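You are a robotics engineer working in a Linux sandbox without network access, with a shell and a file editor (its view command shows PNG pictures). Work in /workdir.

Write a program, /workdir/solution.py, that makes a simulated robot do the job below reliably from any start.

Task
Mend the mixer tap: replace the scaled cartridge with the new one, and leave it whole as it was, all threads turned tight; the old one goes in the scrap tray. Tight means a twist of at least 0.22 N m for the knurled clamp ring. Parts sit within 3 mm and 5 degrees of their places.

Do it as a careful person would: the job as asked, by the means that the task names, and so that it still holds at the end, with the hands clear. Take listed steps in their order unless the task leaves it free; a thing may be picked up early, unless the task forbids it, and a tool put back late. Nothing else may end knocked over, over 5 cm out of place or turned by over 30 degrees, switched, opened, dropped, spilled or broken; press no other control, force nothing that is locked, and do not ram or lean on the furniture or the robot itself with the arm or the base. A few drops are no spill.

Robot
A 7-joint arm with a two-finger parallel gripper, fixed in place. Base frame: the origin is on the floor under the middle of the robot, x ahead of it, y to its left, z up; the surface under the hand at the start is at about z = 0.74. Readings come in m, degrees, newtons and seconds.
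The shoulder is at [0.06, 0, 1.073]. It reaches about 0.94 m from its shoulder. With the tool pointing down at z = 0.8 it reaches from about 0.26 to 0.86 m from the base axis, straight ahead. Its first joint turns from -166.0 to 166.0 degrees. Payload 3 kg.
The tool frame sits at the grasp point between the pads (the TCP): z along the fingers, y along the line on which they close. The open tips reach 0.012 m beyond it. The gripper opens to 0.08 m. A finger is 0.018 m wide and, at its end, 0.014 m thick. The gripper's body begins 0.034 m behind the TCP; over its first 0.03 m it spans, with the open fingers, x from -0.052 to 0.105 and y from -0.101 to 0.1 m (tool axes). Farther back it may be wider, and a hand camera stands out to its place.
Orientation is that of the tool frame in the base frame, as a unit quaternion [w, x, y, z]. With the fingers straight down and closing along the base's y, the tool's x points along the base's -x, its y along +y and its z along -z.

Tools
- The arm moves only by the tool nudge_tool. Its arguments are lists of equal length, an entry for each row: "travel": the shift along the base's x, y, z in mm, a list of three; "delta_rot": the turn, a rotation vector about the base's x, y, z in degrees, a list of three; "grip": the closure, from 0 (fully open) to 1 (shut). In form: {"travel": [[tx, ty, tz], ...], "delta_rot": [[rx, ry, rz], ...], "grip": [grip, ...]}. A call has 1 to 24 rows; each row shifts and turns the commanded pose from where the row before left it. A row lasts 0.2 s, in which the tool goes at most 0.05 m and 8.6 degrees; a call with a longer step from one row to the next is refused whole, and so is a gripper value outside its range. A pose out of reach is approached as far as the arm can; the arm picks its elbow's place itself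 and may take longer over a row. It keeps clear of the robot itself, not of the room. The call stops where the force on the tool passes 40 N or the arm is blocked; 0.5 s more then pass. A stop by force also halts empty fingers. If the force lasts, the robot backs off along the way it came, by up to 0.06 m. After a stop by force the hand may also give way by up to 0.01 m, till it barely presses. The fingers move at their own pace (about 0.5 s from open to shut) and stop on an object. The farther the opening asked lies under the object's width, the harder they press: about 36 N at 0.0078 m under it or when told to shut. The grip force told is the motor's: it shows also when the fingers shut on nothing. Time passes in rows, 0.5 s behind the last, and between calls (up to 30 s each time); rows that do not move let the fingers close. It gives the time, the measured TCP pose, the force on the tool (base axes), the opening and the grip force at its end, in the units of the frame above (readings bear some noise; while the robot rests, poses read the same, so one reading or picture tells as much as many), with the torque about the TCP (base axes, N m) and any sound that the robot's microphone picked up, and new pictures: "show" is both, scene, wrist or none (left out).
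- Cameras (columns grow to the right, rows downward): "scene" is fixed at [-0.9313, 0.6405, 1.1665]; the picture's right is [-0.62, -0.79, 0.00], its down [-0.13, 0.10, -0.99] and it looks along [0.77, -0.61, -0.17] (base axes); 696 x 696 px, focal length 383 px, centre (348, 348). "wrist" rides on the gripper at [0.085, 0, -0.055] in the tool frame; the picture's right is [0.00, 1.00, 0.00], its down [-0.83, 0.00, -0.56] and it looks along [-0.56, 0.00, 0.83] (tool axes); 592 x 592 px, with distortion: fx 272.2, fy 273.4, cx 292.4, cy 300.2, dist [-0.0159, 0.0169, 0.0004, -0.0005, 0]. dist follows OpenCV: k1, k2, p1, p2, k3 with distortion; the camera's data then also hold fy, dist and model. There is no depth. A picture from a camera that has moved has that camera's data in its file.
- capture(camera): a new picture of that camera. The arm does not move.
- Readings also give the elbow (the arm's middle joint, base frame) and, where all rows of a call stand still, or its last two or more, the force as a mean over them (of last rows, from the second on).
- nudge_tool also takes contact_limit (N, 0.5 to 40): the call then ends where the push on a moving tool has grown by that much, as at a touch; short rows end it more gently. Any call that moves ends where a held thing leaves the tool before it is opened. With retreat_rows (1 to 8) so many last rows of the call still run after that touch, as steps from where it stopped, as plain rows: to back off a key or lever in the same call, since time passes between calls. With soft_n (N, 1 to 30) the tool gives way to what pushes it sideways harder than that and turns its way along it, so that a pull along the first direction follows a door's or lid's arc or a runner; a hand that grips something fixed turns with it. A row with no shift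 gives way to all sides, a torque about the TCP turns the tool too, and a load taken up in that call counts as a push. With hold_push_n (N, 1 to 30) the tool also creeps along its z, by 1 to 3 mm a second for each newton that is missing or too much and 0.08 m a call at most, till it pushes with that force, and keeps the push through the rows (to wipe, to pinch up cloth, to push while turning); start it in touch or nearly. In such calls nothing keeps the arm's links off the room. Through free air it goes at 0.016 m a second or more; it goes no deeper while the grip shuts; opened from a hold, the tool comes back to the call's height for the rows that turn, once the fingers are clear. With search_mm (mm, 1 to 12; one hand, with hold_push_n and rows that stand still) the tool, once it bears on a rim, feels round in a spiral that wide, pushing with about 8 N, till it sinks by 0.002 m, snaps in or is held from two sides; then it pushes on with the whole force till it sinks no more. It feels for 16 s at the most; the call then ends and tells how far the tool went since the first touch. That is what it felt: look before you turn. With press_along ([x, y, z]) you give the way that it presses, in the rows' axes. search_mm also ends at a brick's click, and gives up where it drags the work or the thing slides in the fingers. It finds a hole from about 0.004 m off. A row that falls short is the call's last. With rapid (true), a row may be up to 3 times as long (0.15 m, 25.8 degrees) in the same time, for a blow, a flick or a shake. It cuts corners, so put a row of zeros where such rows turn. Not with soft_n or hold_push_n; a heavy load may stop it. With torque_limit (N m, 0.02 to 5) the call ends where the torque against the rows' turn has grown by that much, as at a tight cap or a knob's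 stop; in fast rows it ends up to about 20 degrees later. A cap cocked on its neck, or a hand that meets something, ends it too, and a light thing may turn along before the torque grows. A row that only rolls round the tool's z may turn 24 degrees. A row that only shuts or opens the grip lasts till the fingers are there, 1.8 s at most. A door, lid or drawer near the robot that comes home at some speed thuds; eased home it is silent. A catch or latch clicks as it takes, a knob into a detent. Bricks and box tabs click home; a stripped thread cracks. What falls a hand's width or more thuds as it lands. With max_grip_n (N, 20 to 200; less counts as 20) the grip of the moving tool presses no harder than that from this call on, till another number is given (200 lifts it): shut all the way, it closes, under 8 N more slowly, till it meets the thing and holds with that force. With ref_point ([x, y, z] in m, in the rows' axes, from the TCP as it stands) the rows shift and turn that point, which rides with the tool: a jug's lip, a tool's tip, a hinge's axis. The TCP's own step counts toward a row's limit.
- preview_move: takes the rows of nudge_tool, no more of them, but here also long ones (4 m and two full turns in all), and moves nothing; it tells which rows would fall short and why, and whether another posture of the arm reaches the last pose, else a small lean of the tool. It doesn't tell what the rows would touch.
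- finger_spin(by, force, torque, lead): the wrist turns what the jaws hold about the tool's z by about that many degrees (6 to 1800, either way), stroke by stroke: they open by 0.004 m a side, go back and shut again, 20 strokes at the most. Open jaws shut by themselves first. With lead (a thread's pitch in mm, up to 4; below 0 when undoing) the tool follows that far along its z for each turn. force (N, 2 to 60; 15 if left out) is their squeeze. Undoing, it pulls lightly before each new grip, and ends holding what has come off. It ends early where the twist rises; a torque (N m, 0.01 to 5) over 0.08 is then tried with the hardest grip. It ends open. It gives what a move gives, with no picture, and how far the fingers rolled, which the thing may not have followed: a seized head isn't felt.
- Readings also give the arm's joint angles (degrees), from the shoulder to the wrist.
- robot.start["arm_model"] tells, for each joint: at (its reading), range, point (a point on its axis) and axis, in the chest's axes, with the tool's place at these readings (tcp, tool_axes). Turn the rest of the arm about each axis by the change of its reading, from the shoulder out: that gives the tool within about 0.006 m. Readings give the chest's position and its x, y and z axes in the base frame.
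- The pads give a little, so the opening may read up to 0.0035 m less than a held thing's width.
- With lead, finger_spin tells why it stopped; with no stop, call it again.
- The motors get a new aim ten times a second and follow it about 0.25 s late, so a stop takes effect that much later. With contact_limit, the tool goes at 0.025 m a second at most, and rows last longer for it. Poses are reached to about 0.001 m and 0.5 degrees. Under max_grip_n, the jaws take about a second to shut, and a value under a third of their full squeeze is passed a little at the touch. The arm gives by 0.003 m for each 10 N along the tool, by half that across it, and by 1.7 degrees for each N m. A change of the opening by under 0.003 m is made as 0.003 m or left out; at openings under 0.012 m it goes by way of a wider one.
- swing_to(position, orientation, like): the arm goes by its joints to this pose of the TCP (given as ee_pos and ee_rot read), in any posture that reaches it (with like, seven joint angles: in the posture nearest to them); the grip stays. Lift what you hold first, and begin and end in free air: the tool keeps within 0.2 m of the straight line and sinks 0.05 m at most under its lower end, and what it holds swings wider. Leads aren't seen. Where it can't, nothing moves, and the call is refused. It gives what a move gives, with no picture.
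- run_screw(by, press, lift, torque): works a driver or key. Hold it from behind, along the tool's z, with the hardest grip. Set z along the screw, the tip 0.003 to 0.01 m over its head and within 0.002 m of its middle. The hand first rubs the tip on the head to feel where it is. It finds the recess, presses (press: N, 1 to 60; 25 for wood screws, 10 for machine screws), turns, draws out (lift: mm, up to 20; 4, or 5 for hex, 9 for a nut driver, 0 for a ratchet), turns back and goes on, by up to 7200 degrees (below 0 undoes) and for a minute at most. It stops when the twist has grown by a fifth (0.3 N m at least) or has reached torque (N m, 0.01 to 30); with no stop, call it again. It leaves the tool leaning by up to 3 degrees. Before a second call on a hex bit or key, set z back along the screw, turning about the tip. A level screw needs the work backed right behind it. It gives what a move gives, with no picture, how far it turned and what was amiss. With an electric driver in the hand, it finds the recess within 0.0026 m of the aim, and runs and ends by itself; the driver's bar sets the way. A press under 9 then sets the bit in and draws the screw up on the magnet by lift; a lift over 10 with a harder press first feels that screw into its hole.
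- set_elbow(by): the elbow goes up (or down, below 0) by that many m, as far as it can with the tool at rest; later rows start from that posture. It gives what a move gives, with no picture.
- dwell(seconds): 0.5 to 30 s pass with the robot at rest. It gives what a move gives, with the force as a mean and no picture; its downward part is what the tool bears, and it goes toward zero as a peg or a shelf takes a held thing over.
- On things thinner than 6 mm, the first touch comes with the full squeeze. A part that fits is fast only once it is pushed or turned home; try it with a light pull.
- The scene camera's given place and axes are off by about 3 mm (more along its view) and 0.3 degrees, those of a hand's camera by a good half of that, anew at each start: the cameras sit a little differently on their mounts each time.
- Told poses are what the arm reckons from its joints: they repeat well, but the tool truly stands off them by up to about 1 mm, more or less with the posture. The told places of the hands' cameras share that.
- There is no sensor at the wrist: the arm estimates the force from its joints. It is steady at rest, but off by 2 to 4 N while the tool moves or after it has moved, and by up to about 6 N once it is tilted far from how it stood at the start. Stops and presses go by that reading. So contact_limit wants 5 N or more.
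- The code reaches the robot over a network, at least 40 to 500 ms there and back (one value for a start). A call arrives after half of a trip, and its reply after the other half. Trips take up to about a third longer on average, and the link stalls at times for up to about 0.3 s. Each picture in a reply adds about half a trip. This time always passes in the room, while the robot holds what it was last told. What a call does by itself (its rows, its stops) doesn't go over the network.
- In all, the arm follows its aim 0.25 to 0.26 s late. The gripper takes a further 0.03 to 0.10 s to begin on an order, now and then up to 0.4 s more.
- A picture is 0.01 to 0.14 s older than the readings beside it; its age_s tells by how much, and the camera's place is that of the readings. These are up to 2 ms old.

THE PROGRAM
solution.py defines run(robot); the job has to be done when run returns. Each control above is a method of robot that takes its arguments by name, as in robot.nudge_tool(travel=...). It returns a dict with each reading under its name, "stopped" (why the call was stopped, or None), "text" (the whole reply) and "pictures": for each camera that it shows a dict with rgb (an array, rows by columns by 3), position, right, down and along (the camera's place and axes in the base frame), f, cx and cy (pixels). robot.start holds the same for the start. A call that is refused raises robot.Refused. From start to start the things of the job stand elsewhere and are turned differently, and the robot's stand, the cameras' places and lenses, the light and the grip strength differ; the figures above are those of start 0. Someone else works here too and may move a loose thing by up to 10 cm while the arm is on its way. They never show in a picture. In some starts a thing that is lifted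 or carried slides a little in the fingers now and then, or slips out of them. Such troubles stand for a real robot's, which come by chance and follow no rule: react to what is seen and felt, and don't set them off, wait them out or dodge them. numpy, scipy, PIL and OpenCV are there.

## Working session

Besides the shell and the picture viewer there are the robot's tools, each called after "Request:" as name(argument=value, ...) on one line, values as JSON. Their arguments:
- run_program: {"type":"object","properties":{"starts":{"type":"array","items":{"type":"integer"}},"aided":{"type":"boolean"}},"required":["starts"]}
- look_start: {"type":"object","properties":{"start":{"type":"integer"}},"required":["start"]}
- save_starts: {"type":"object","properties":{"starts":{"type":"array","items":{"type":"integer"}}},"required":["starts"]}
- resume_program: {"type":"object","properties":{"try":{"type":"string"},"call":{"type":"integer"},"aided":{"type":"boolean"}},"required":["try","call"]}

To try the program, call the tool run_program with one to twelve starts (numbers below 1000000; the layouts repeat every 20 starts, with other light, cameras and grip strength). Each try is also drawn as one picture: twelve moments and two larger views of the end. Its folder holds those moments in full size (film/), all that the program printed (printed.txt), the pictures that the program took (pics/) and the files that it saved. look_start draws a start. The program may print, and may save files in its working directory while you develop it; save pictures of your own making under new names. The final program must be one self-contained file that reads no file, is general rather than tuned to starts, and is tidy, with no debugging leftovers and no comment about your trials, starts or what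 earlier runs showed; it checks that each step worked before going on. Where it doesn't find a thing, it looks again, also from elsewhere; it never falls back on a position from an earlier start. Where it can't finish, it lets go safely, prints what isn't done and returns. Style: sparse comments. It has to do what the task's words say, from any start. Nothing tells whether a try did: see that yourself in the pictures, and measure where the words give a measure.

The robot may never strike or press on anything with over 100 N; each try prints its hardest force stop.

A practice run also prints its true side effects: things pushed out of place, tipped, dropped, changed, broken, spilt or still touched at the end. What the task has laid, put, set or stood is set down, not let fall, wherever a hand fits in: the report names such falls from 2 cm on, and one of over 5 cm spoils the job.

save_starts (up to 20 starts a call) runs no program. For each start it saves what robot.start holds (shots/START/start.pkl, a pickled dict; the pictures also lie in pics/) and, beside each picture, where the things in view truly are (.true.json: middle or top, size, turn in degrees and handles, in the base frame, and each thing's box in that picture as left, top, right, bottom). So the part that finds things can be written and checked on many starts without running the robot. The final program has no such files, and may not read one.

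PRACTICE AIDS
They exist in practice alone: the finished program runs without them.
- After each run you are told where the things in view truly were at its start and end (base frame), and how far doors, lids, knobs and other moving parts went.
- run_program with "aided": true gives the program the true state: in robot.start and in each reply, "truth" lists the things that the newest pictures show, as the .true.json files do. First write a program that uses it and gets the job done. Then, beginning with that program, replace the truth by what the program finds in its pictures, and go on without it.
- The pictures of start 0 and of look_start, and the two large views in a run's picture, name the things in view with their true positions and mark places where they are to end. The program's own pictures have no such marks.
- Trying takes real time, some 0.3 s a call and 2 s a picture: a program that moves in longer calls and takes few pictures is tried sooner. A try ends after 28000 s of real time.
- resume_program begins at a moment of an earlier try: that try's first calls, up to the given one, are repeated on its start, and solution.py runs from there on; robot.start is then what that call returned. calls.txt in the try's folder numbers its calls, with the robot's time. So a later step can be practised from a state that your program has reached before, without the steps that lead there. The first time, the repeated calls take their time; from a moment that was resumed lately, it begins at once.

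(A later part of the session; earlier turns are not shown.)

View /tmp/m0.png

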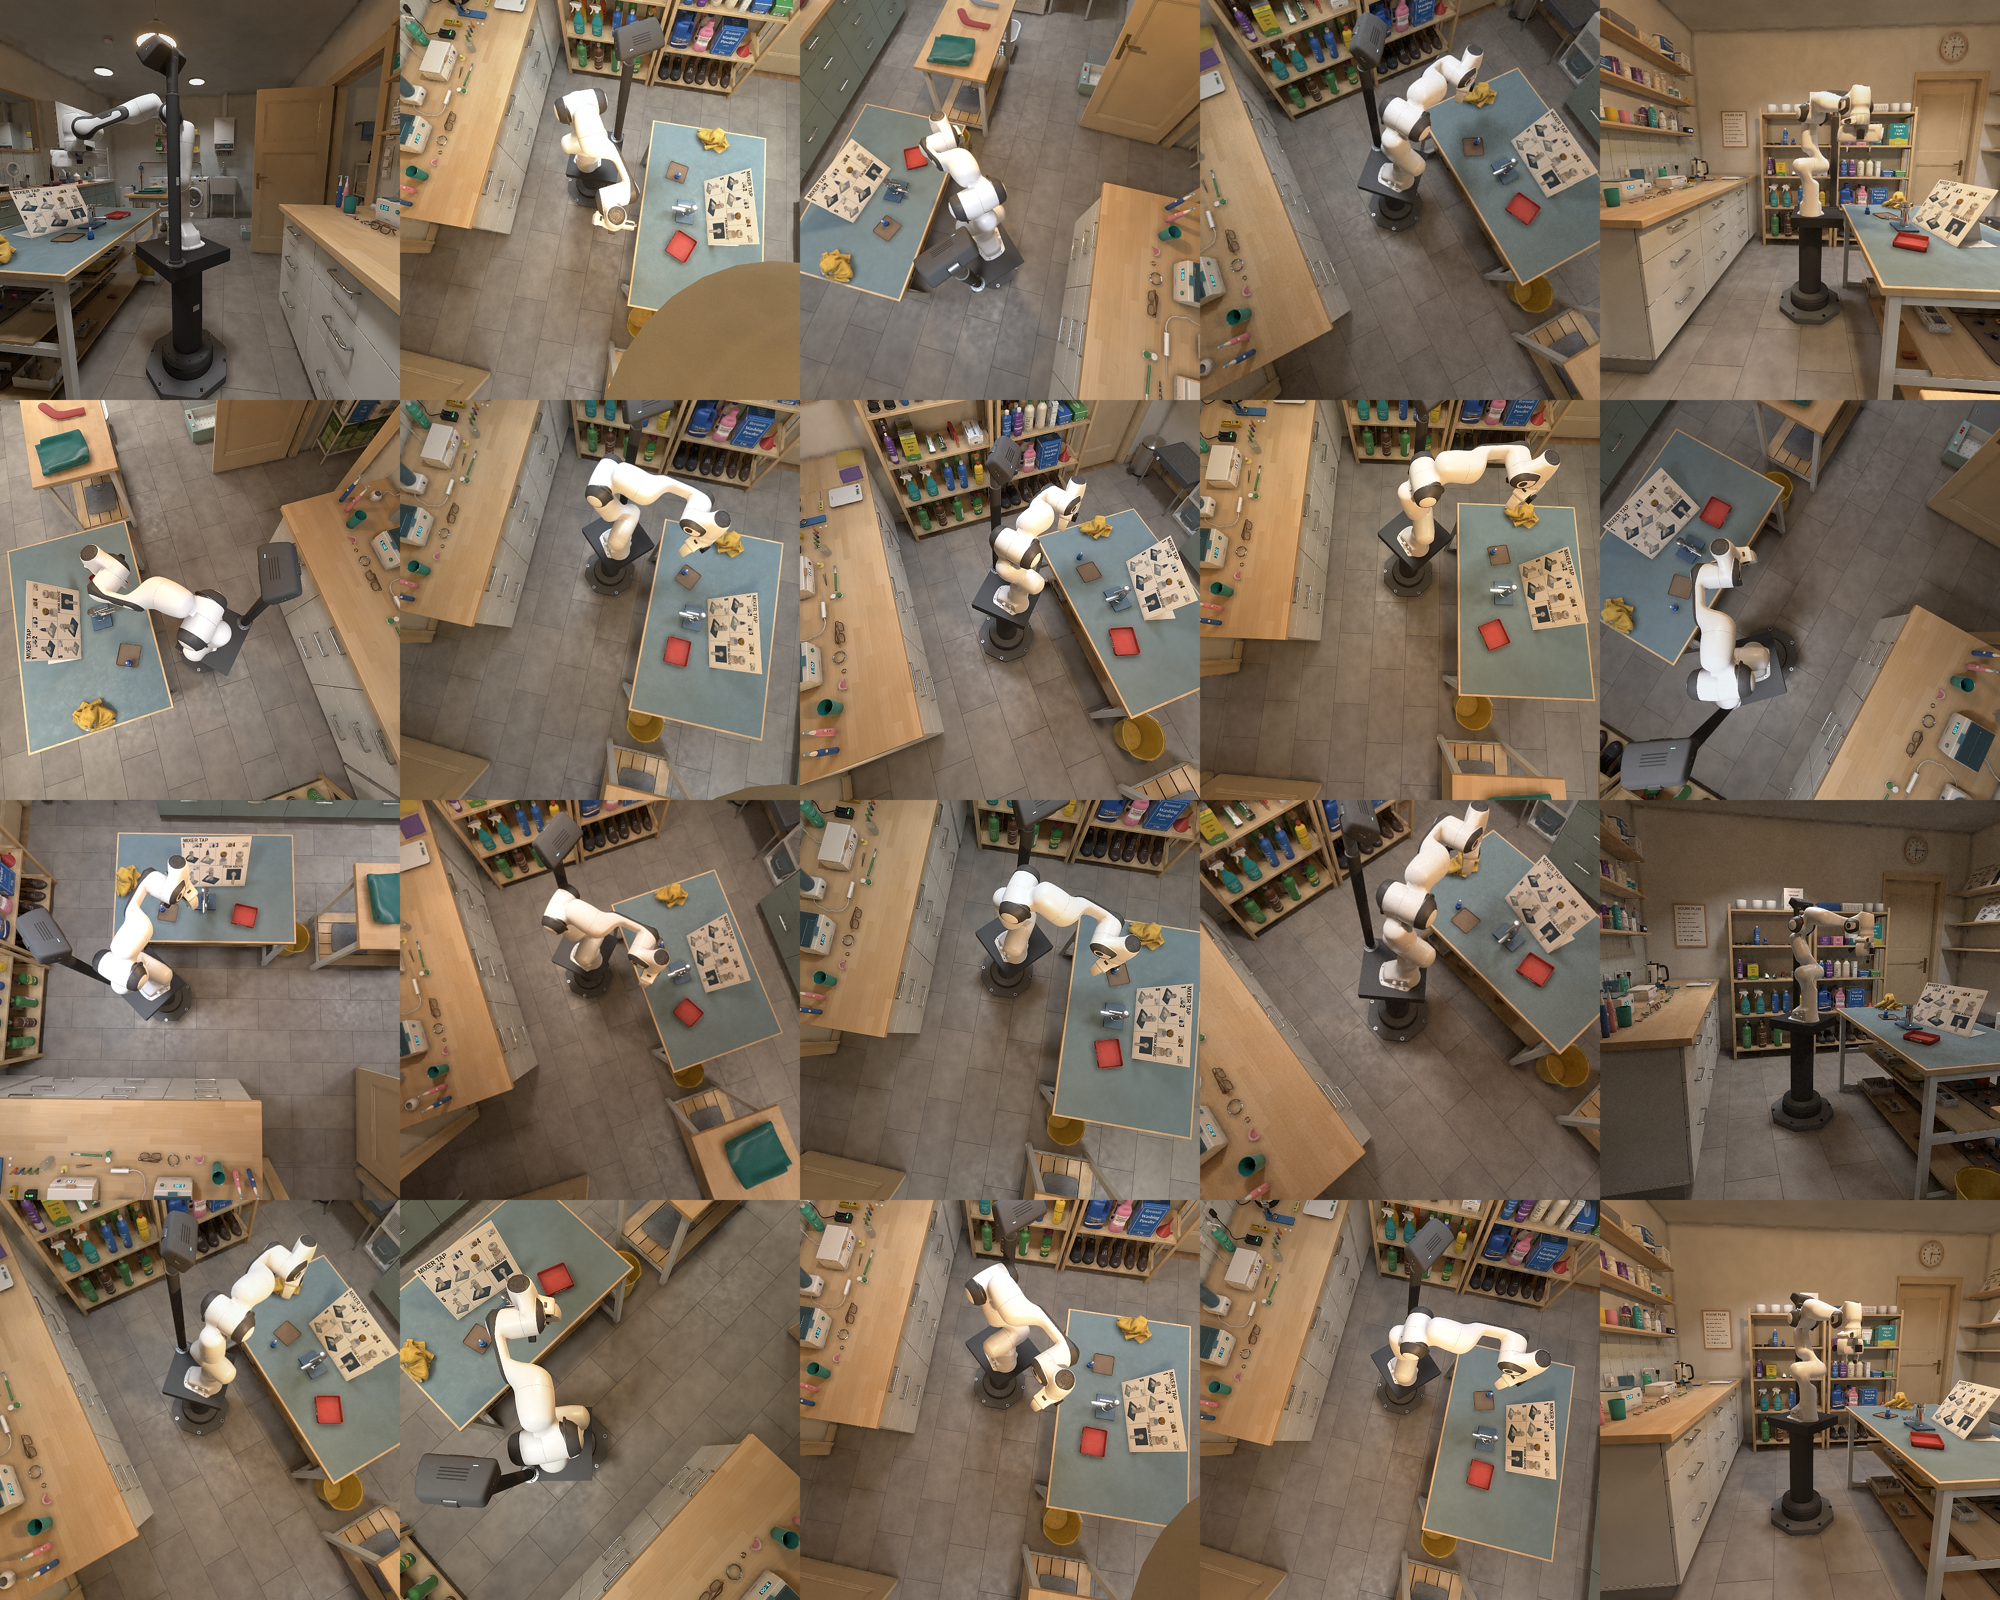

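```bash
mkdir -p /workdir/dev; cd /workdir; cat > dev/base.py <<'EOF'
import math
import numpy as np
import cv2
from scipy.spatial.transform import Rotation as Rot

def down(yaw, pitch=0.0):
    """Tool pointing down, its camera looking toward the heading yaw."""
    return Rot.from_euler('z', yaw, degrees=True) * Rot.from_euler('y', 180 - pitch, degrees=True)

def quat(r):
    w, x, y, z = r
    return Rot.from_quat([x, y, z, w])

class Arm:
    def __init__(s, robot):
        s.r = robot
        s.take(robot.start)
        s.grip = 1 - min(1, robot.start['grip_width'] / 0.08)
        s.sync()
    def take(s, o):
        s.o = o
        s.p = np.array(o['ee_pos']); s.R = quat(o['ee_rot'])
        return o
    def sync(s):
        s.cp = s.p.copy(); s.cR = s.R
    def rows(s, tr, ro, gr, **kw):
        o = s.take(s.r.nudge_tool(travel=[list(map(float, t)) for t in tr], delta_rot=[list(map(float, t)) for t in ro], grip=[float(g) for g in gr], **kw))
        s.grip = gr[-1]
        return o
    def go(s, p=None, R=None, grip=None, step=40, rstep=8, **kw):
        p = s.p if p is None else np.array(p, float)
        R = s.R if R is None else R
        g = s.grip if grip is None else grip
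        d = (p - s.p) * 1000
        rv = (R * s.R.inv()).as_rotvec(degrees=True)
        n = max(1, math.ceil(np.linalg.norm(d) / step), math.ceil(np.linalg.norm(rv) / rstep))
        left = n
        while left > 0:
            k = min(24, left); left -= k
            kk = dict(kw)
            if left: kk.pop('show', None)
            o = s.rows([d / n] * k, [rv / n] * k, [g] * k, **kk)
            if o['stopped']: break
        return o
    def say(s, tag):
        o = s.o
        print(tag, 't=%.1f' % o['time'], np.round(s.p, 4), 'yaw %.1f' % s.yaw(), 'F', o['wrist_force'], 'T', o['torque'], 'w', o['grip_width'], 'gf', o['grasp_force'], 'j7', o['joint angles'][6], 'STOP' if o['stopped'] else '', o['stopped'] or '')
    def yaw(s):
        x = s.R.apply([-1, 0, 0])
        return math.degrees(math.atan2(x[1], x[0]))
EOF
cat > dev/e1.py <<'EOF'
def run(robot):
    a = Arm(robot)
    print(robot.start.get('truth'))
    c = np.array([0.652, 0.32, 0.0]); yaw = 45
    f = np.array([math.cos(math.radians(yaw)), math.sin(math.radians(yaw)), 0]); l = np.array([-f[1], f[0], 0]); Z = np.array([0,0,1.])
    o = a.go(c - 0.05*f + Z*1.05, down(yaw, 10), show='wrist'); a.say('card'); print(o['text'])
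    o = a.go(c + 0.06*f + 0.08*l + Z*1.0, down(yaw, 15), show='wrist'); a.say('card')
    o = a.go(c + 0.06*f - 0.08*l + Z*1.0, down(yaw, 15), show='wrist'); a.say('card')
    o = a.go(c + Z*0.96, down(yaw), show='wrist'); a.say('tap')
    o = a.go(c + Z*0.92, down(yaw), show='wrist'); a.say('tap')
    o = a.go(c + Z*0.96, down(yaw), ); a.say('tap')
    o = a.go(c + Z*0.96 + 0.1*l - 0.04*f, down(yaw-90), ); a.say('tap')
    o = a.go(c + Z*0.88 + 0.07*l - 0.04*f, down(yaw-90, 20), show='wrist'); a.say('tap')
    o = a.go(c + Z*0.98 + 0.1*l - 0.04*f, down(yaw-90), ); a.say('tap')
    n = np.array([0.387,0.384,0])
    o = a.go(n + Z*0.9, down(yaw), show='wrist'); a.say('cart')
    o = a.go(n + Z*0.83, down(yaw), show='wrist'); a.say('cart')
    o = a.go(n + Z*0.83, down(yaw-90), show='wrist'); a.say('cart')
    o = a.go(n + Z*0.83, down(yaw), ); a.say('cart')
    o = a.go(n + Z*0.83, down(yaw+90), show='wrist'); a.say('cart')
    o = a.go(n + Z*0.83, down(yaw+170), show='wrist'); a.say('cart')
    print(o['truth'])
EOF
cat dev/base.py dev/e1.py > solution.py
```

```text
(no output)
```

Request:
run_program(starts=[0], aided=true)

```text
start 0: the program ran to its end; ended at 33 s after 15 calls; force stops 0; side effects: none; picture: runs/002_start0/film.png
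truly, at the start (base frame, m): new cartridge middle [0.387, 0.384, 0.774], turned 45.0 degrees; mixer shroud middle [0.652, 0.32, 0.858], turned -45.0 degrees; mixer lever middle [0.627, 0.295, 0.883], turned -45.0 degrees; spare parts tray middle [0.479, 0.482, 0.745], turned -42.0 degrees
truly, at the end (base frame, m): new cartridge middle [0.387, 0.384, 0.774], turned 45.0 degrees; spare parts tray middle [0.479, 0.482, 0.745], turned -42.0 degrees; mixer tap body middle [0.633, 0.301, 0.794], turned -45.0 degrees; mixer tap leaflet middle [0.782, 0.511, 0.873], turned -61.0 degrees; yellow pyjama top middle [0.367, 0.797, 0.775], its own corners (two of the hem, then the upper outer ends) [[0.315, 0.747, 0.742], [0.355, 0.789, 0.741], [0.459, 0.763, 0.744], [0.278, 0.796, 0.741]], the middle of its top edge [0.451, 0.853, 0.742], 19% lying open; toothbrush stand middle [0.466, 0.558, 0.435], turned -45.0 degrees
 0.09] w 0.0801 gf 0.0 j7 -22.2  
tap t=9.9 [0.6521 0.3198 0.9602] yaw 44.9 F [1.9, 1.7, -0.1] T [-0.02, 0.12, 0.13] w 0.0801 gf 0.1 j7 -21.1  
tap t=13.1 [0.5525 0.3629 0.9605] yaw -45.2 F [3.4, 3.0, 0.8] T [-0.3, 0.2, 0.07] w 0.0801 gf 0.1 j7 74.4  
tap t=14.4 [0.5746 0.3417 0.8806] yaw -45.0 F [1.9, 3.7, -0.9] T [-0.53, 0.15, 0.16] w 0.0801 gf 0.1 j7 88.9  
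tap t=15.8 [0.5517 0.3621 0.9785] yaw -44.6 F [-1.3, 2.1, -0.7] T [-0.08, -0.08, 0.1] w 0.0801 gf 0.1 j7 74.9  
cart t=18.9 [0.3879 0.3836 0.9014] yaw 45.0 F [2.8, 1.7, -1.2] T [-0.08, 0.3, 0.22] w 0.0801 gf 0.0 j7 2.8  
cart t=20.1 [0.3875 0.3842 0.8302] yaw 44.8 F [0.7, 2.3, 0.3] T [-0.15, -0.09, 0.2] w 0.0801 gf 0.0 j7 -0.7  
cart t=23.3 [0.3871 0.3841 0.8302] yaw -45.2 F [2.0, 0.5, -1.5] T [-0.05, 0.13, 0.3] w 0.0801 gf 0.1 j7 80.0  
cart t=26.5 [0.3873 0.3839 0.8299] yaw 45.5 F [1.6, 2.8, 1.3] T [-0.24, 0.18, 0.08] w 0.0801 gf 0.0 j7 -1.7  
cart t=29.6 [0.3871 0.3839 0.8295] yaw 134.8 F [1.0, 1.8, 2.1] T [-0.36, -0.18, 0.13] w 0.0801 gf 0.0 j7 -83.1  
cart t=32.8 [0.3868 0.384  0.8299] yaw -145.1 F [2.6, 2.4, 0.3] T [-0.28, 0.17, 0.23] w 0.0801 gf 0.0 j7 -155.7  
[{'name': 'new cartridge', 'centre': [0.387, 0.384, 0.774], 'size': [0.035, 0.037, 0.068], 'yaw': 45.0, 'tilt': 0, 'foot_top_z': [0.74, 0.808]}, {'name': 'mixer shroud', 'centre': [0.652, 0.32, 0.858], 'size': [0.047, 0.047, 0.019], 'yaw': -45.0, 'tilt': 0, 'foot_top_z': [0.848, 0.867]}, {'name': 'mixer lever', 'centre': [0.627, 0.295, 0.883], 'size': [0.044, 0.114, 0.03], 'yaw': -45.0, 'tilt': 0, 'foot_top_z': [0.868, 0.898]}, {'name': 'spare parts tray', 'centre': [0.479, 0.482, 0.745], 'size': [0.13, 0.13, 0.011], 'yaw': -42.0, 'tilt': 0, 'foot_top_z': [0.74, 0.751]}, {'name': 'mixer tap body', 'centre': [0.633, 0.301, 0.794], 'size': [0.15, 0.163, 0.108], 'yaw': -45.0, 'tilt': 0, 'foot_top_z': [0.74, 0.848]}, {'name': 'mixer tap leaflet', 'centre': [0.782, 0.511, 0.873], 'size': [0.42, 0.193, 0.265], 'yaw': -61.0, 'tilt': 0, 'foot_top_z': [0.74, 1.005]}, {'name': 'yellow pyjama top', 'centre': [0.367, 0.797, 0.775], 'corners': [[0.267, 0.74, 0.744], [0.469, 0.765, 0.746], [0.463, 0.877, 0.742], [0.314,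 0.845, 0.75]], 'top_z': 0.865, 'own_corners': [[0.315, 0.747, 0.742], [0.355, 0.789, 0.741], [0.459, 0.763, 0.744], [0.278, 0.796, 0.741]], 'lies_open': 0.19, 'neck': [0.451, 0.853, 0.742]}, {'name': 'toothbrush stand', 'centre': [0.466, 0.558, 0.435], 'size': [0.23, 0.128, 0.05], 'yaw': -45.0, 'tilt': 0, 'foot_top_z': [0.41, 0.46]}]
```

```bash
cd /workdir; ls runs/002_start0 runs/002_start0/pics; cat runs/002_start0/printed.txt | head -30; cat > dev/mont.py <<'EOF'
import sys
from PIL import Image, ImageDraw
# mont.py out cols scale crop(l,t,r,b|-) files...
out, cols, sc, crop = sys.argv[1], int(sys.argv[2]), float(sys.argv[3]), sys.argv[4]
ims=[]
for f in sys.argv[5:]:
    im=Image.open(f).convert('RGB')
    if crop!='-': im=im.crop(tuple(map(int,crop.split(','))))
    im=im.resize((int(im.width*sc),int(im.height*sc)),Image.BICUBIC)
    ImageDraw.Draw(im).text((2,2),'/'.join(f.split('/')[-3::2]),fill=(255,255,0))
    ims.append(im)
w,h=ims[0].size
W=Image.new('RGB',(w*cols,h*((len(ims)+cols-1)//cols)))
for i,im in enumerate(ims): W.paste(im,(w*(i%cols),h*(i//cols)))
W.save(out)
EOF
python3 -c "
from PIL import Image
import glob
fs=sorted(glob.glob('runs/002_start0/pics/*wrist.png')); print(fs)
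"
```

```text
runs/002_start0:
calls.txt
film
film.png
pics
printed.txt
solution.py

runs/002_start0/pics:
000_scene.json
000_scene.png
000_wrist.json
000_wrist.png
001_wrist.json
001_wrist.png
002_wrist.json
002_wrist.png
003_wrist.json
003_wrist.png
005_wrist.json
005_wrist.png
006_wrist.json
006_wrist.png
010_wrist.json
010_wrist.png
012_wrist.json
012_wrist.png
014_wrist.json
014_wrist.png
015_wrist.json
015_wrist.png
018_wrist.json
018_wrist.png
019_wrist.json
019_wrist.png
[{'name': 'new cartridge', 'centre': [0.387, 0.384, 0.774], 'size': [0.035, 0.037, 0.068], 'yaw': 45.0, 'tilt': 0, 'foot_top_z': [0.74, 0.808]}, {'name': 'mixer shroud', 'centre': [0.652, 0.32, 0.858], 'size': [0.047, 0.047, 0.019], 'yaw': -45.0, 'tilt': 0, 'foot_top_z': [0.848, 0.867]}, {'name': 'mixer lever', 'centre': [0.627, 0.295, 0.883], 'size': [0.044, 0.114, 0.03], 'yaw': -45.0, 'tilt': 0, 'foot_top_z': [0.868, 0.898]}, {'name': 'spare parts tray', 'centre': [0.479, 0.482, 0.745], 'size': [0.13, 0.13, 0.011], 'yaw': -42.0, 'tilt': 0, 'foot_top_z': [0.74, 0.751]}]
card t=2.4 [0.6163 0.284  1.0499] yaw 45.1 F [1.0, 3.4, 0.5] T [-0.52, 0.0, -0.1] w 0.0801 gf 0.1 j7 -23.3  
time: 2.4
ee_pos: [0.6163, 0.284, 1.0499]
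ee_rot: [0.079, -0.382, 0.92, 0.034]
wrist_force: [1.0, 3.4, 0.5]
torque: [-0.52, 0.0, -0.1]
grip_width: 0.0801
grasp_force: 0.1
joint angles: [39.0, 9.9, -13.2, 112.0, 7.3, 49.3, -23.3]
elbow: [0.1751, 0.069, 1.3711]
joints allow a turn about the tool's z of: [140.0, -190.0]
chest position: [-0.0001, -0.0001, 1.0731]
chest axes: [[1.0, -0.0001, 0.0001], [0.0001, 1.0, -0.0001], [-0.0001, 0.0001, 1.0]]
card t=4.0 [0.6375 0.4193 1.0003] yaw 44.6 F [2.8, 2.9, 0.6] T [-0.15, 0.17, 0.11] w 0.0801 gf 0.0 j7 -15.4  
card t=6.0 [0.7509 0.3052 0.9989] yaw 45.3 F [1.2, 3.7, 1.1] T [-0.39, 0.13, 0.17] w 0.0801 gf 0.0 j7 -31.1  
tap t=7.4 [0.6519 0.3195 0.9599] yaw 44.7 F [3.5, 2.3, -0.7] T [-0.13, 0.42, 0.12] w 0.0801 gf 0.2 j7 -20.9  
tap t=8.7 [0.6523 0.321  0.9198] yaw 45.4 F [2.1, 2.7, 1.5] T [-0.24, 0.15, 0.09] w 0.0801 gf 0.0 j7 -22.2  
tap t=9.9 [0.6521 0.3198 0.9602] yaw 44.9 F [1.9, 1.7, -0.1] T [-0.02, 0.12, 0.13] w 0.0801 gf 0.1 j7 -21.1  
tap t=13.1 [0.5525 0.3629 0.9605] yaw -45.2 F [3.4, 3.0, 0.8] T [-0.3, 0.2, 0.07] w 0.0801 gf 0.1 j7 74.4  
tap t=14.4 [0.5746 0.3417 0.8806] yaw -45.0 F [1.9, 3.7, -0.9] T [-0.53, 0.15, 0.16] w 0.0801 gf 0.1 j7 88.9  
tap t=15.8 [0.5517 0.3621 0.9785] yaw -44.6 F [-1.3, 2.1, -0.7] T [-0.08, -0.08, 0.1] w 0.0801 gf 0.1 j7 74.9  
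cart t=18.9 [0.3879 0.3836 0.9014] yaw 45.0 F [2.8, 1.7, -1.2] T [-0.08, 0.3, 0.22] w 0.0801 gf 0.0 j7 2.8  
cart t=20.1 [0.3875 0.3842 0.8302] yaw 44.8 F [0.7, 2.3, 0.3] T [-0.15, -0.09, 0.2] w 0.0801 gf 0.0 j7 -0.7  
cart t=23.3 [0.3871 0.3841 0.8302] yaw -45.2 F [2.0, 0.5, -1.5] T [-0.05, 0.13, 0.3] w 0.0801 gf 0.1 j7 80.0  
cart t=26.5 [0.3873 0.3839 0.8299] yaw 45.5 F [1.6, 2.8, 1.3] T [-0.24, 0.18, 0.08] w 0.0801 gf 0.0 j7 -1.7  
cart t=29.6 [0.3871 0.3839 0.8295] yaw 134.8 F [1.0, 1.8, 2.1] T [-0.36, -0.18, 0.13] w 0.0801 gf 0.0 j7 -83.1  
cart t=32.8 [0.3868 0.384  0.8299] yaw -145.1 F [2.6, 2.4, 0.3] T [-0.28, 0.17, 0.23] w 0.0801 gf 0.0 j7 -155.7  
[{'name': 'new cartridge', 'centre': [0.387, 0.384, 0.774], 'size': [0.035, 0.037, 0.068], 'yaw': 45.0, 'tilt': 0, 'foot_top_z': [0.74, 0.808]}, {'name': 'mixer shroud', 'centre': [0.652, 0.32, 0.858], 'size': [0.047, 0.047, 0.019], 'yaw': -45.0, 'tilt': 0, 'foot_top_z': [0.848, 0.867]}, {'name': 'mixer lever', 'centre': [0.627, 0.295, 0.883], 'size': [0.044, 0.114, 0.03], 'yaw': -45.0, 'tilt': 0, 'foot_top_z': [0.868, 0.898]}, {'name': 'spare parts tray', 'centre': [0.479, 0.482, 0.745], 'size': [0.13, 0.13, 0.011], 'yaw': -42.0, 'tilt': 0, 'foot_top_z': [0.74, 0.751]}, {'name': 'mixer tap body', 'centre': [0.633, 0.301, 0.794], 'size': [0.15, 0.163, 0.108], 'yaw': -45.0, 'tilt': 0, 'foot_top_z': [0.74, 0.848]}, {'name': 'mixer tap leaflet', 'centre': [0.782, 0.511, 0.873], 'size': [0.42, 0.193, 0.265], 'yaw': -61.0, 'tilt': 0, 'foot_top_z': [0.74, 1.005]}, {'name': 'yellow pyjama top', 'centre': [0.367, 0.797, 0.775], 'corners': [[0.267, 0.74, 0.744], [0.469, 0.765, 0.746], [0.463, 0.877, 0.742], [0.314, 0.845, 0.75]], 'top_z': 0.865, 'own_corners': [[0.315, 0.747, 0.742], [0.355, 0.789, 0.741], [0.459, 0.763, 0.744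], [0.278, 0.796, 0.741]], 'lies_open': 0.19, 'neck': [0.451, 0.853, 0.742]}, {'name': 'toothbrush stand', 'centre': [0.466, 0.558, 0.435], 'size': [0.23, 0.128, 0.05], 'yaw': -45.0, 'tilt': 0, 'foot_top_z': [0.41, 0.46]}]
['runs/002_start0/pics/000_wrist.png', 'runs/002_start0/pics/001_wrist.png', 'runs/002_start0/pics/002_wrist.png', 'runs/002_start0/pics/003_wrist.png', 'runs/002_start0/pics/005_wrist.png', 'runs/002_start0/pics/006_wrist.png', 'runs/002_start0/pics/010_wrist.png', 'runs/002_start0/pics/012_wrist.png', 'runs/002_start0/pics/014_wrist.png', 'runs/002_start0/pics/015_wrist.png', 'runs/002_start0/pics/018_wrist.png', 'runs/002_start0/pics/019_wrist.png']
```

```bash
cd /workdir; P=runs/002_start0/pics; python3 - <<'EOF'
from PIL import Image
P='/workdir/runs/002_start0/pics/'
W=Image.new('RGB',(1776,1300))
a=Image.open(P+'002_wrist.png').rotate(180).crop((0,60,592,492)).resize((1776,1296),Image.LANCZOS)
a.save('/tmp/a.png')
a=Image.open(P+'003_wrist.png').rotate(180).crop((0,60,592,492)).resize((1776,1296),Image.LANCZOS)
a.save('/tmp/b.png')
EOF
python3 dev/mont.py /tmp/c.png 3 1.0 - $P/001_wrist.png $P/005_wrist.png $P/006_wrist.png $P/010_wrist.png $P/012_wrist.png $P/014_wrist.png
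```

```text
(no output)
```

View /tmp/a.png

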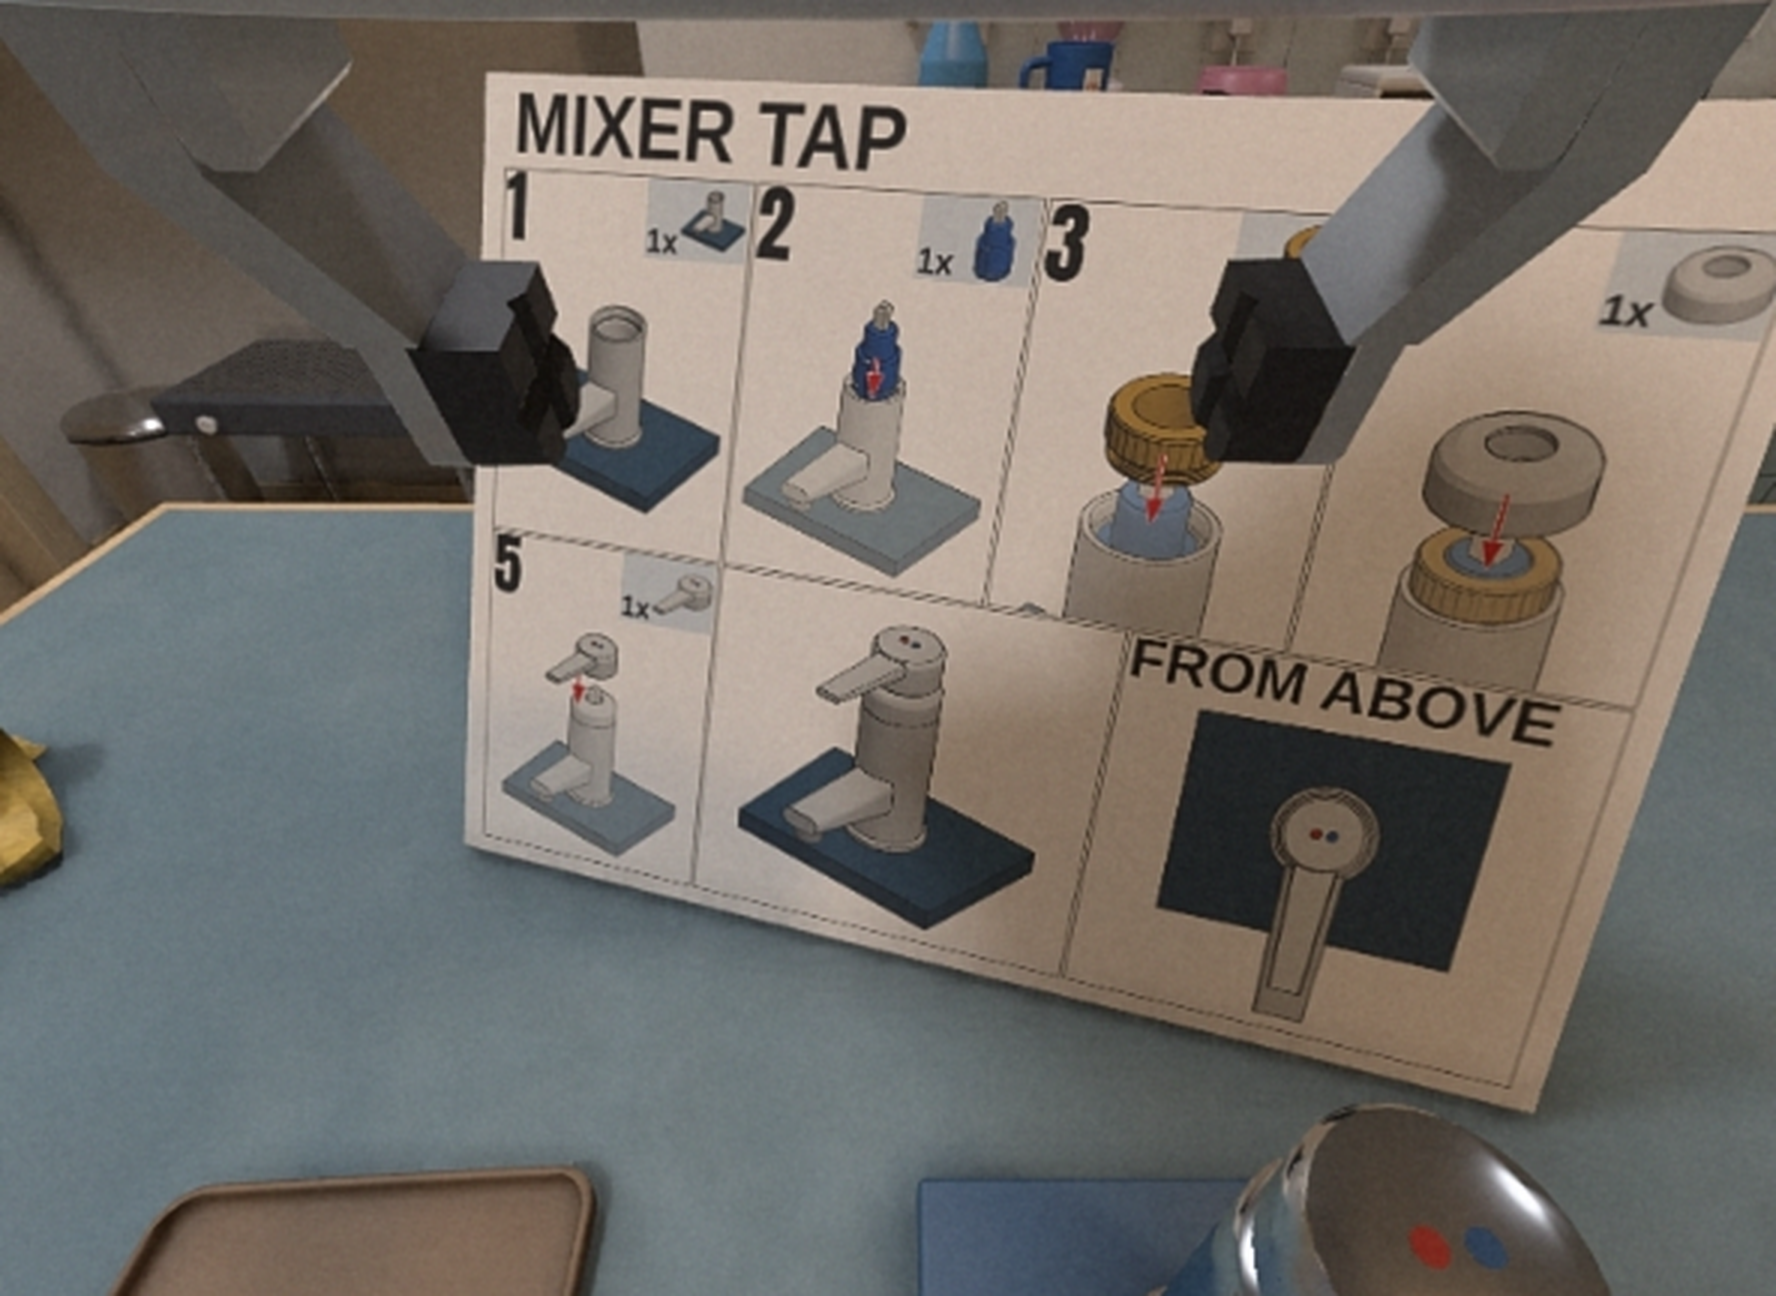

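View /tmp/c.png

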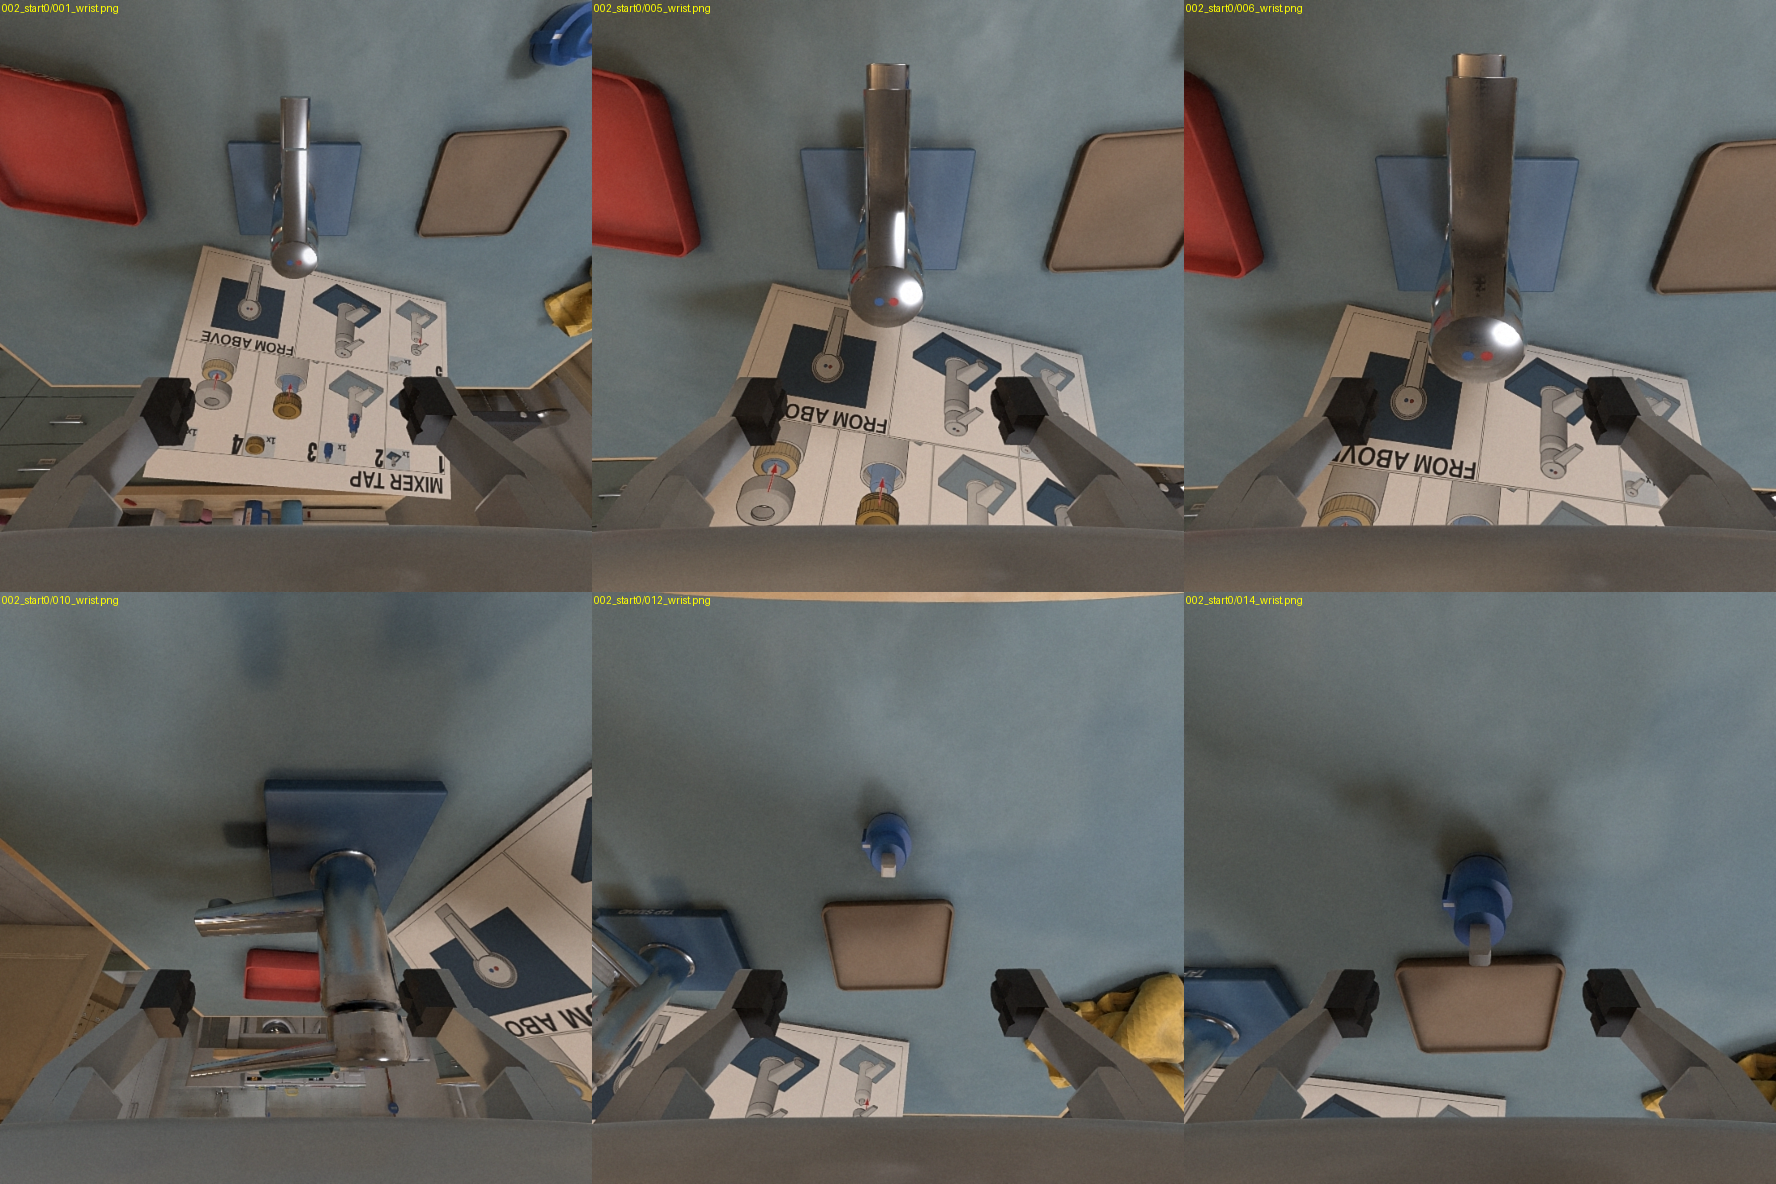

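```bash
cd /workdir; P=runs/002_start0/pics; python3 dev/mont.py /tmp/c.png 4 3.5 236,240,356,390 $P/014_wrist.png $P/015_wrist.png $P/018_wrist.png $P/019_wrist.png;  python3 dev/mont.py /tmp/d.png 1 3.5 170,240,450,500 $P/010_wrist.png
```

```text
(no output)
```

View /tmp/c.png

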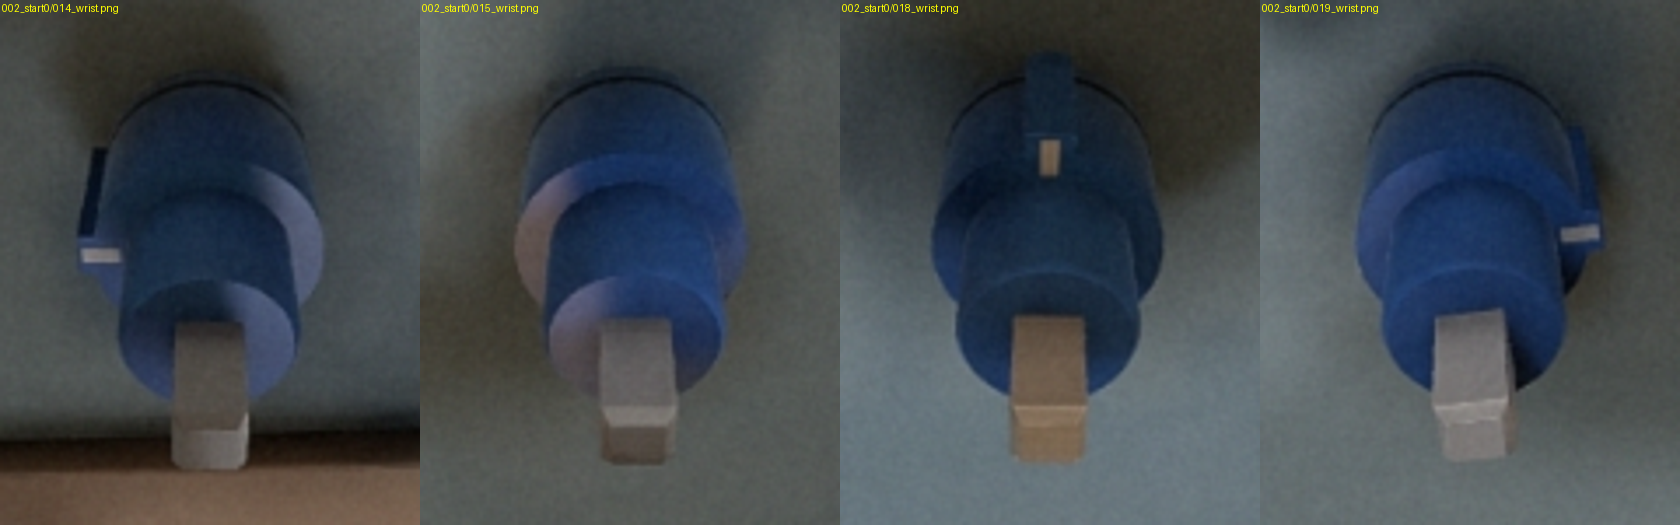

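View /tmp/d.png

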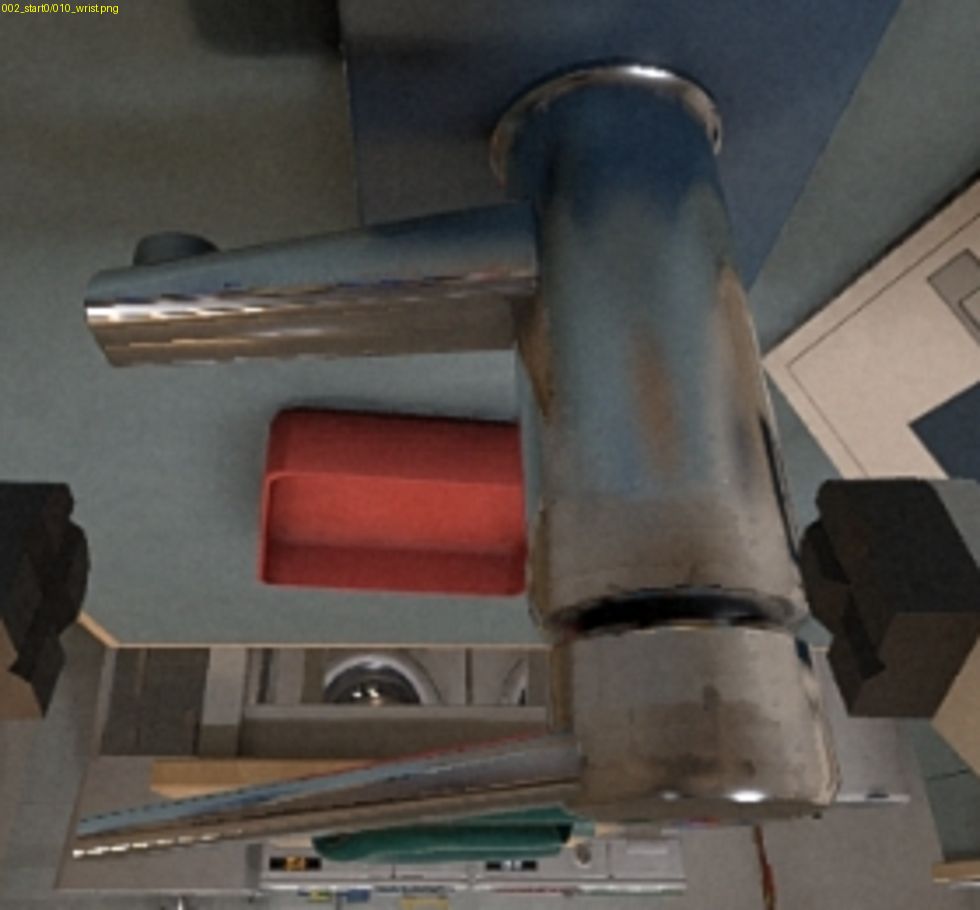

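```bash
cd /workdir; cat > dev/e2.py <<'EOF'
def truth(o, *names):
    for t in o.get('truth', []):
        if not names or any(n in t['name'] for n in names): print('   ', {k: v for k, v in t.items() if k in ('name','centre','size','yaw','tilt','foot_top_z','top')})
def run(robot):
    a = Arm(robot)
    c = np.array([0.652, 0.32, 0.0]); yaw = 45
    f = np.array([math.cos(math.radians(yaw)), math.sin(math.radians(yaw)), 0]); l = np.array([-f[1], f[0], 0]); Z = np.array([0,0,1.]); O = np.zeros(3)
    R = down(yaw)
    a.go(c + Z*0.96, R); a.go(c + Z*0.92, R); a.say('over')
    a.go(c + Z*0.882, R, step=15); a.say('down')
    o = a.rows([O], [O], [1], show='wrist'); a.say('shut'); print(o['text'])
    for i in range(6):
        o = a.rows([Z*3], [O], [1]); a.say('pull')
    o = a.go(c + Z*0.94, R, step=10, show='wrist'); a.say('up'); truth(o, 'mixer', 'cart', 'ring')
    p = c - 0.09*f - 0.14*l
    a.go(p + Z*0.94, R)
    o = a.go(p + Z*0.77, R, step=30); a.say('low')
    o = a.go(p + Z*0.745, R, step=2, contact_limit=6, show='wrist'); a.say('set'); print(o['text']); truth(o, 'lever')
    a.rows([O], [O], [0]); 
    o = a.go(p + Z*0.83, R, step=30, show='wrist'); a.say('free'); truth(o, 'lever')
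    a.go(p + Z*0.92, R)
    o = a.go(c + Z*0.92, R)
    o = a.go(c + Z*0.895, R, show='wrist'); a.say('shroud'); truth(o, 'mixer', 'cart', 'ring')
    a.go(c + Z*0.861, R, step=15); a.say('down')
    o = a.rows([O], [O], [1], show='wrist'); a.say('shut')
    for i in range(4):
        o = a.rows([Z*3], [O], [1]); a.say('pull')
    o = a.go(c + Z*0.92, R, step=10, show='wrist'); a.say('up'); truth(o, 'mixer', 'cart', 'ring')
EOF
cat dev/base.py dev/e2.py > solution.py
```

```text
(no output)
```

Request:
run_program(starts=[0], aided=true)

```text
start 0: the program ran to its end; ended at 36 s after 26 calls; force stops 0; side effects: bt shroud is still touched; picture: runs/003_start0/film.png
truly, at the start (base frame, m): new cartridge middle [0.387, 0.384, 0.774], turned 45.0 degrees; mixer shroud middle [0.652, 0.32, 0.858], turned -45.0 degrees; mixer lever middle [0.627, 0.295, 0.883], turned -45.0 degrees; spare parts tray middle [0.479, 0.482, 0.745], turned -42.0 degrees
truly, at the end (base frame, m): new cartridge middle [0.387, 0.384, 0.774], turned 45.0 degrees; knurled clamp ring middle [0.652, 0.32, 0.85], turned -45.0 degrees; mixer shroud middle [0.651, 0.32, 0.916], turned -45.0 degrees; mixer lever middle [0.665, 0.131, 0.755], turned -41.0 degrees; scaled cartridge middle [0.651, 0.319, 0.845], turned -45.0 degrees; mixer tap body middle [0.633, 0.301, 0.794], turned -45.0 degrees; mixer tap leaflet middle [0.782, 0.511, 0.873], turned -61.0 degrees; spare parts tray middle [0.479, 0.482, 0.745], turned -42.0 degrees; scrap tray middle [0.822, 0.092, 0.755], turned -50.0 degrees
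.047, 0.047, 0.019], 'yaw': -45.0, 'tilt': 0, 'foot_top_z': [0.848, 0.867]}
    {'name': 'mixer lever', 'centre': [0.665, 0.131, 0.755], 'size': [0.044, 0.114, 0.03], 'yaw': -41.0, 'tilt': 0, 'foot_top_z': [0.74, 0.77]}
    {'name': 'scaled cartridge', 'centre': [0.651, 0.319, 0.845], 'size': [0.035, 0.037, 0.068], 'yaw': -45.0, 'tilt': 0, 'foot_top_z': [0.811, 0.879]}
    {'name': 'mixer tap body', 'centre': [0.633, 0.301, 0.794], 'size': [0.15, 0.163, 0.108], 'yaw': -45.0, 'tilt': 0, 'foot_top_z': [0.74, 0.848]}
    {'name': 'mixer tap leaflet', 'centre': [0.782, 0.511, 0.873], 'size': [0.42, 0.193, 0.265], 'yaw': -61.0, 'tilt': 0, 'foot_top_z': [0.74, 1.005]}
down t=28.4 [0.6521 0.3204 0.8608] yaw 45.0 F [0.7, 2.4, 0.8] T [-0.26, 0.24, 0.18] w 0.0795 gf 0.1 j7 -20.1  
shut t=29.9 [0.653  0.3197 0.8612] yaw 45.0 F [3.7, -0.6, 1.1] T [-0.14, 0.14, 0.08] w 0.0465 gf 36.6 j7 -20.1  
pull t=31.0 [0.653  0.3196 0.8617] yaw 45.0 F [6.1, 1.1, -3.5] T [-0.01, -0.06, 0.04] w 0.0465 gf 35.8 j7 -20.2  
pull t=31.9 [0.653  0.3196 0.8617] yaw 45.0 F [7.6, 1.8, -7.6] T [0.01, -0.11, 0.03] w 0.0465 gf 36.2 j7 -20.2  
pull t=32.8 [0.6526 0.319  0.8619] yaw 45.0 F [8.0, 1.7, -12.2] T [0.1, -0.19, 0.02] w 0.0465 gf 35.4 j7 -20.2  
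pull t=33.7 [0.6519 0.3209 0.8736] yaw 45.0 F [1.5, 2.4, -1.0] T [-0.27, -0.1, 0.15] w 0.0465 gf 35.9 j7 -19.9  
up t=35.4 [0.6527 0.3195 0.9201] yaw 45.0 F [0.6, 2.4, -1.3] T [-0.18, 0.01, -0.06] w 0.0465 gf 36.0 j7 -19.4  
    {'name': 'new cartridge', 'centre': [0.387, 0.384, 0.774], 'size': [0.035, 0.037, 0.068], 'yaw': 45.0, 'tilt': 0, 'foot_top_z': [0.74, 0.808]}
    {'name': 'knurled clamp ring', 'centre': [0.652, 0.32, 0.85], 'size': [0.041, 0.041, 0.019], 'yaw': -45.0, 'tilt': 0, 'foot_top_z': [0.841, 0.86]}
    {'name': 'mixer shroud', 'centre': [0.651, 0.32, 0.916], 'size': [0.047, 0.047, 0.019], 'yaw': -45.0, 'tilt': 0, 'foot_top_z': [0.907, 0.926]}
    {'name': 'mixer lever', 'centre': [0.665, 0.131, 0.755], 'size': [0.044, 0.114, 0.03], 'yaw': -41.0, 'tilt': 0, 'foot_top_z': [0.74, 0.77]}
    {'name': 'scaled cartridge', 'centre': [0.651, 0.319, 0.845], 'size': [0.035, 0.037, 0.068], 'yaw': -45.0, 'tilt': 0, 'foot_top_z': [0.811, 0.879]}
    {'name': 'mixer tap body', 'centre': [0.633, 0.301, 0.794], 'size': [0.15, 0.163, 0.108], 'yaw': -45.0, 'tilt': 0, 'foot_top_z': [0.74, 0.848]}
    {'name': 'mixer tap leaflet', 'centre': [0.782, 0.511, 0.873], 'size': [0.42, 0.193, 0.265], 'yaw': -61.0, 'tilt': 0, 'foot_top_z': [0.74, 1.005]}
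```

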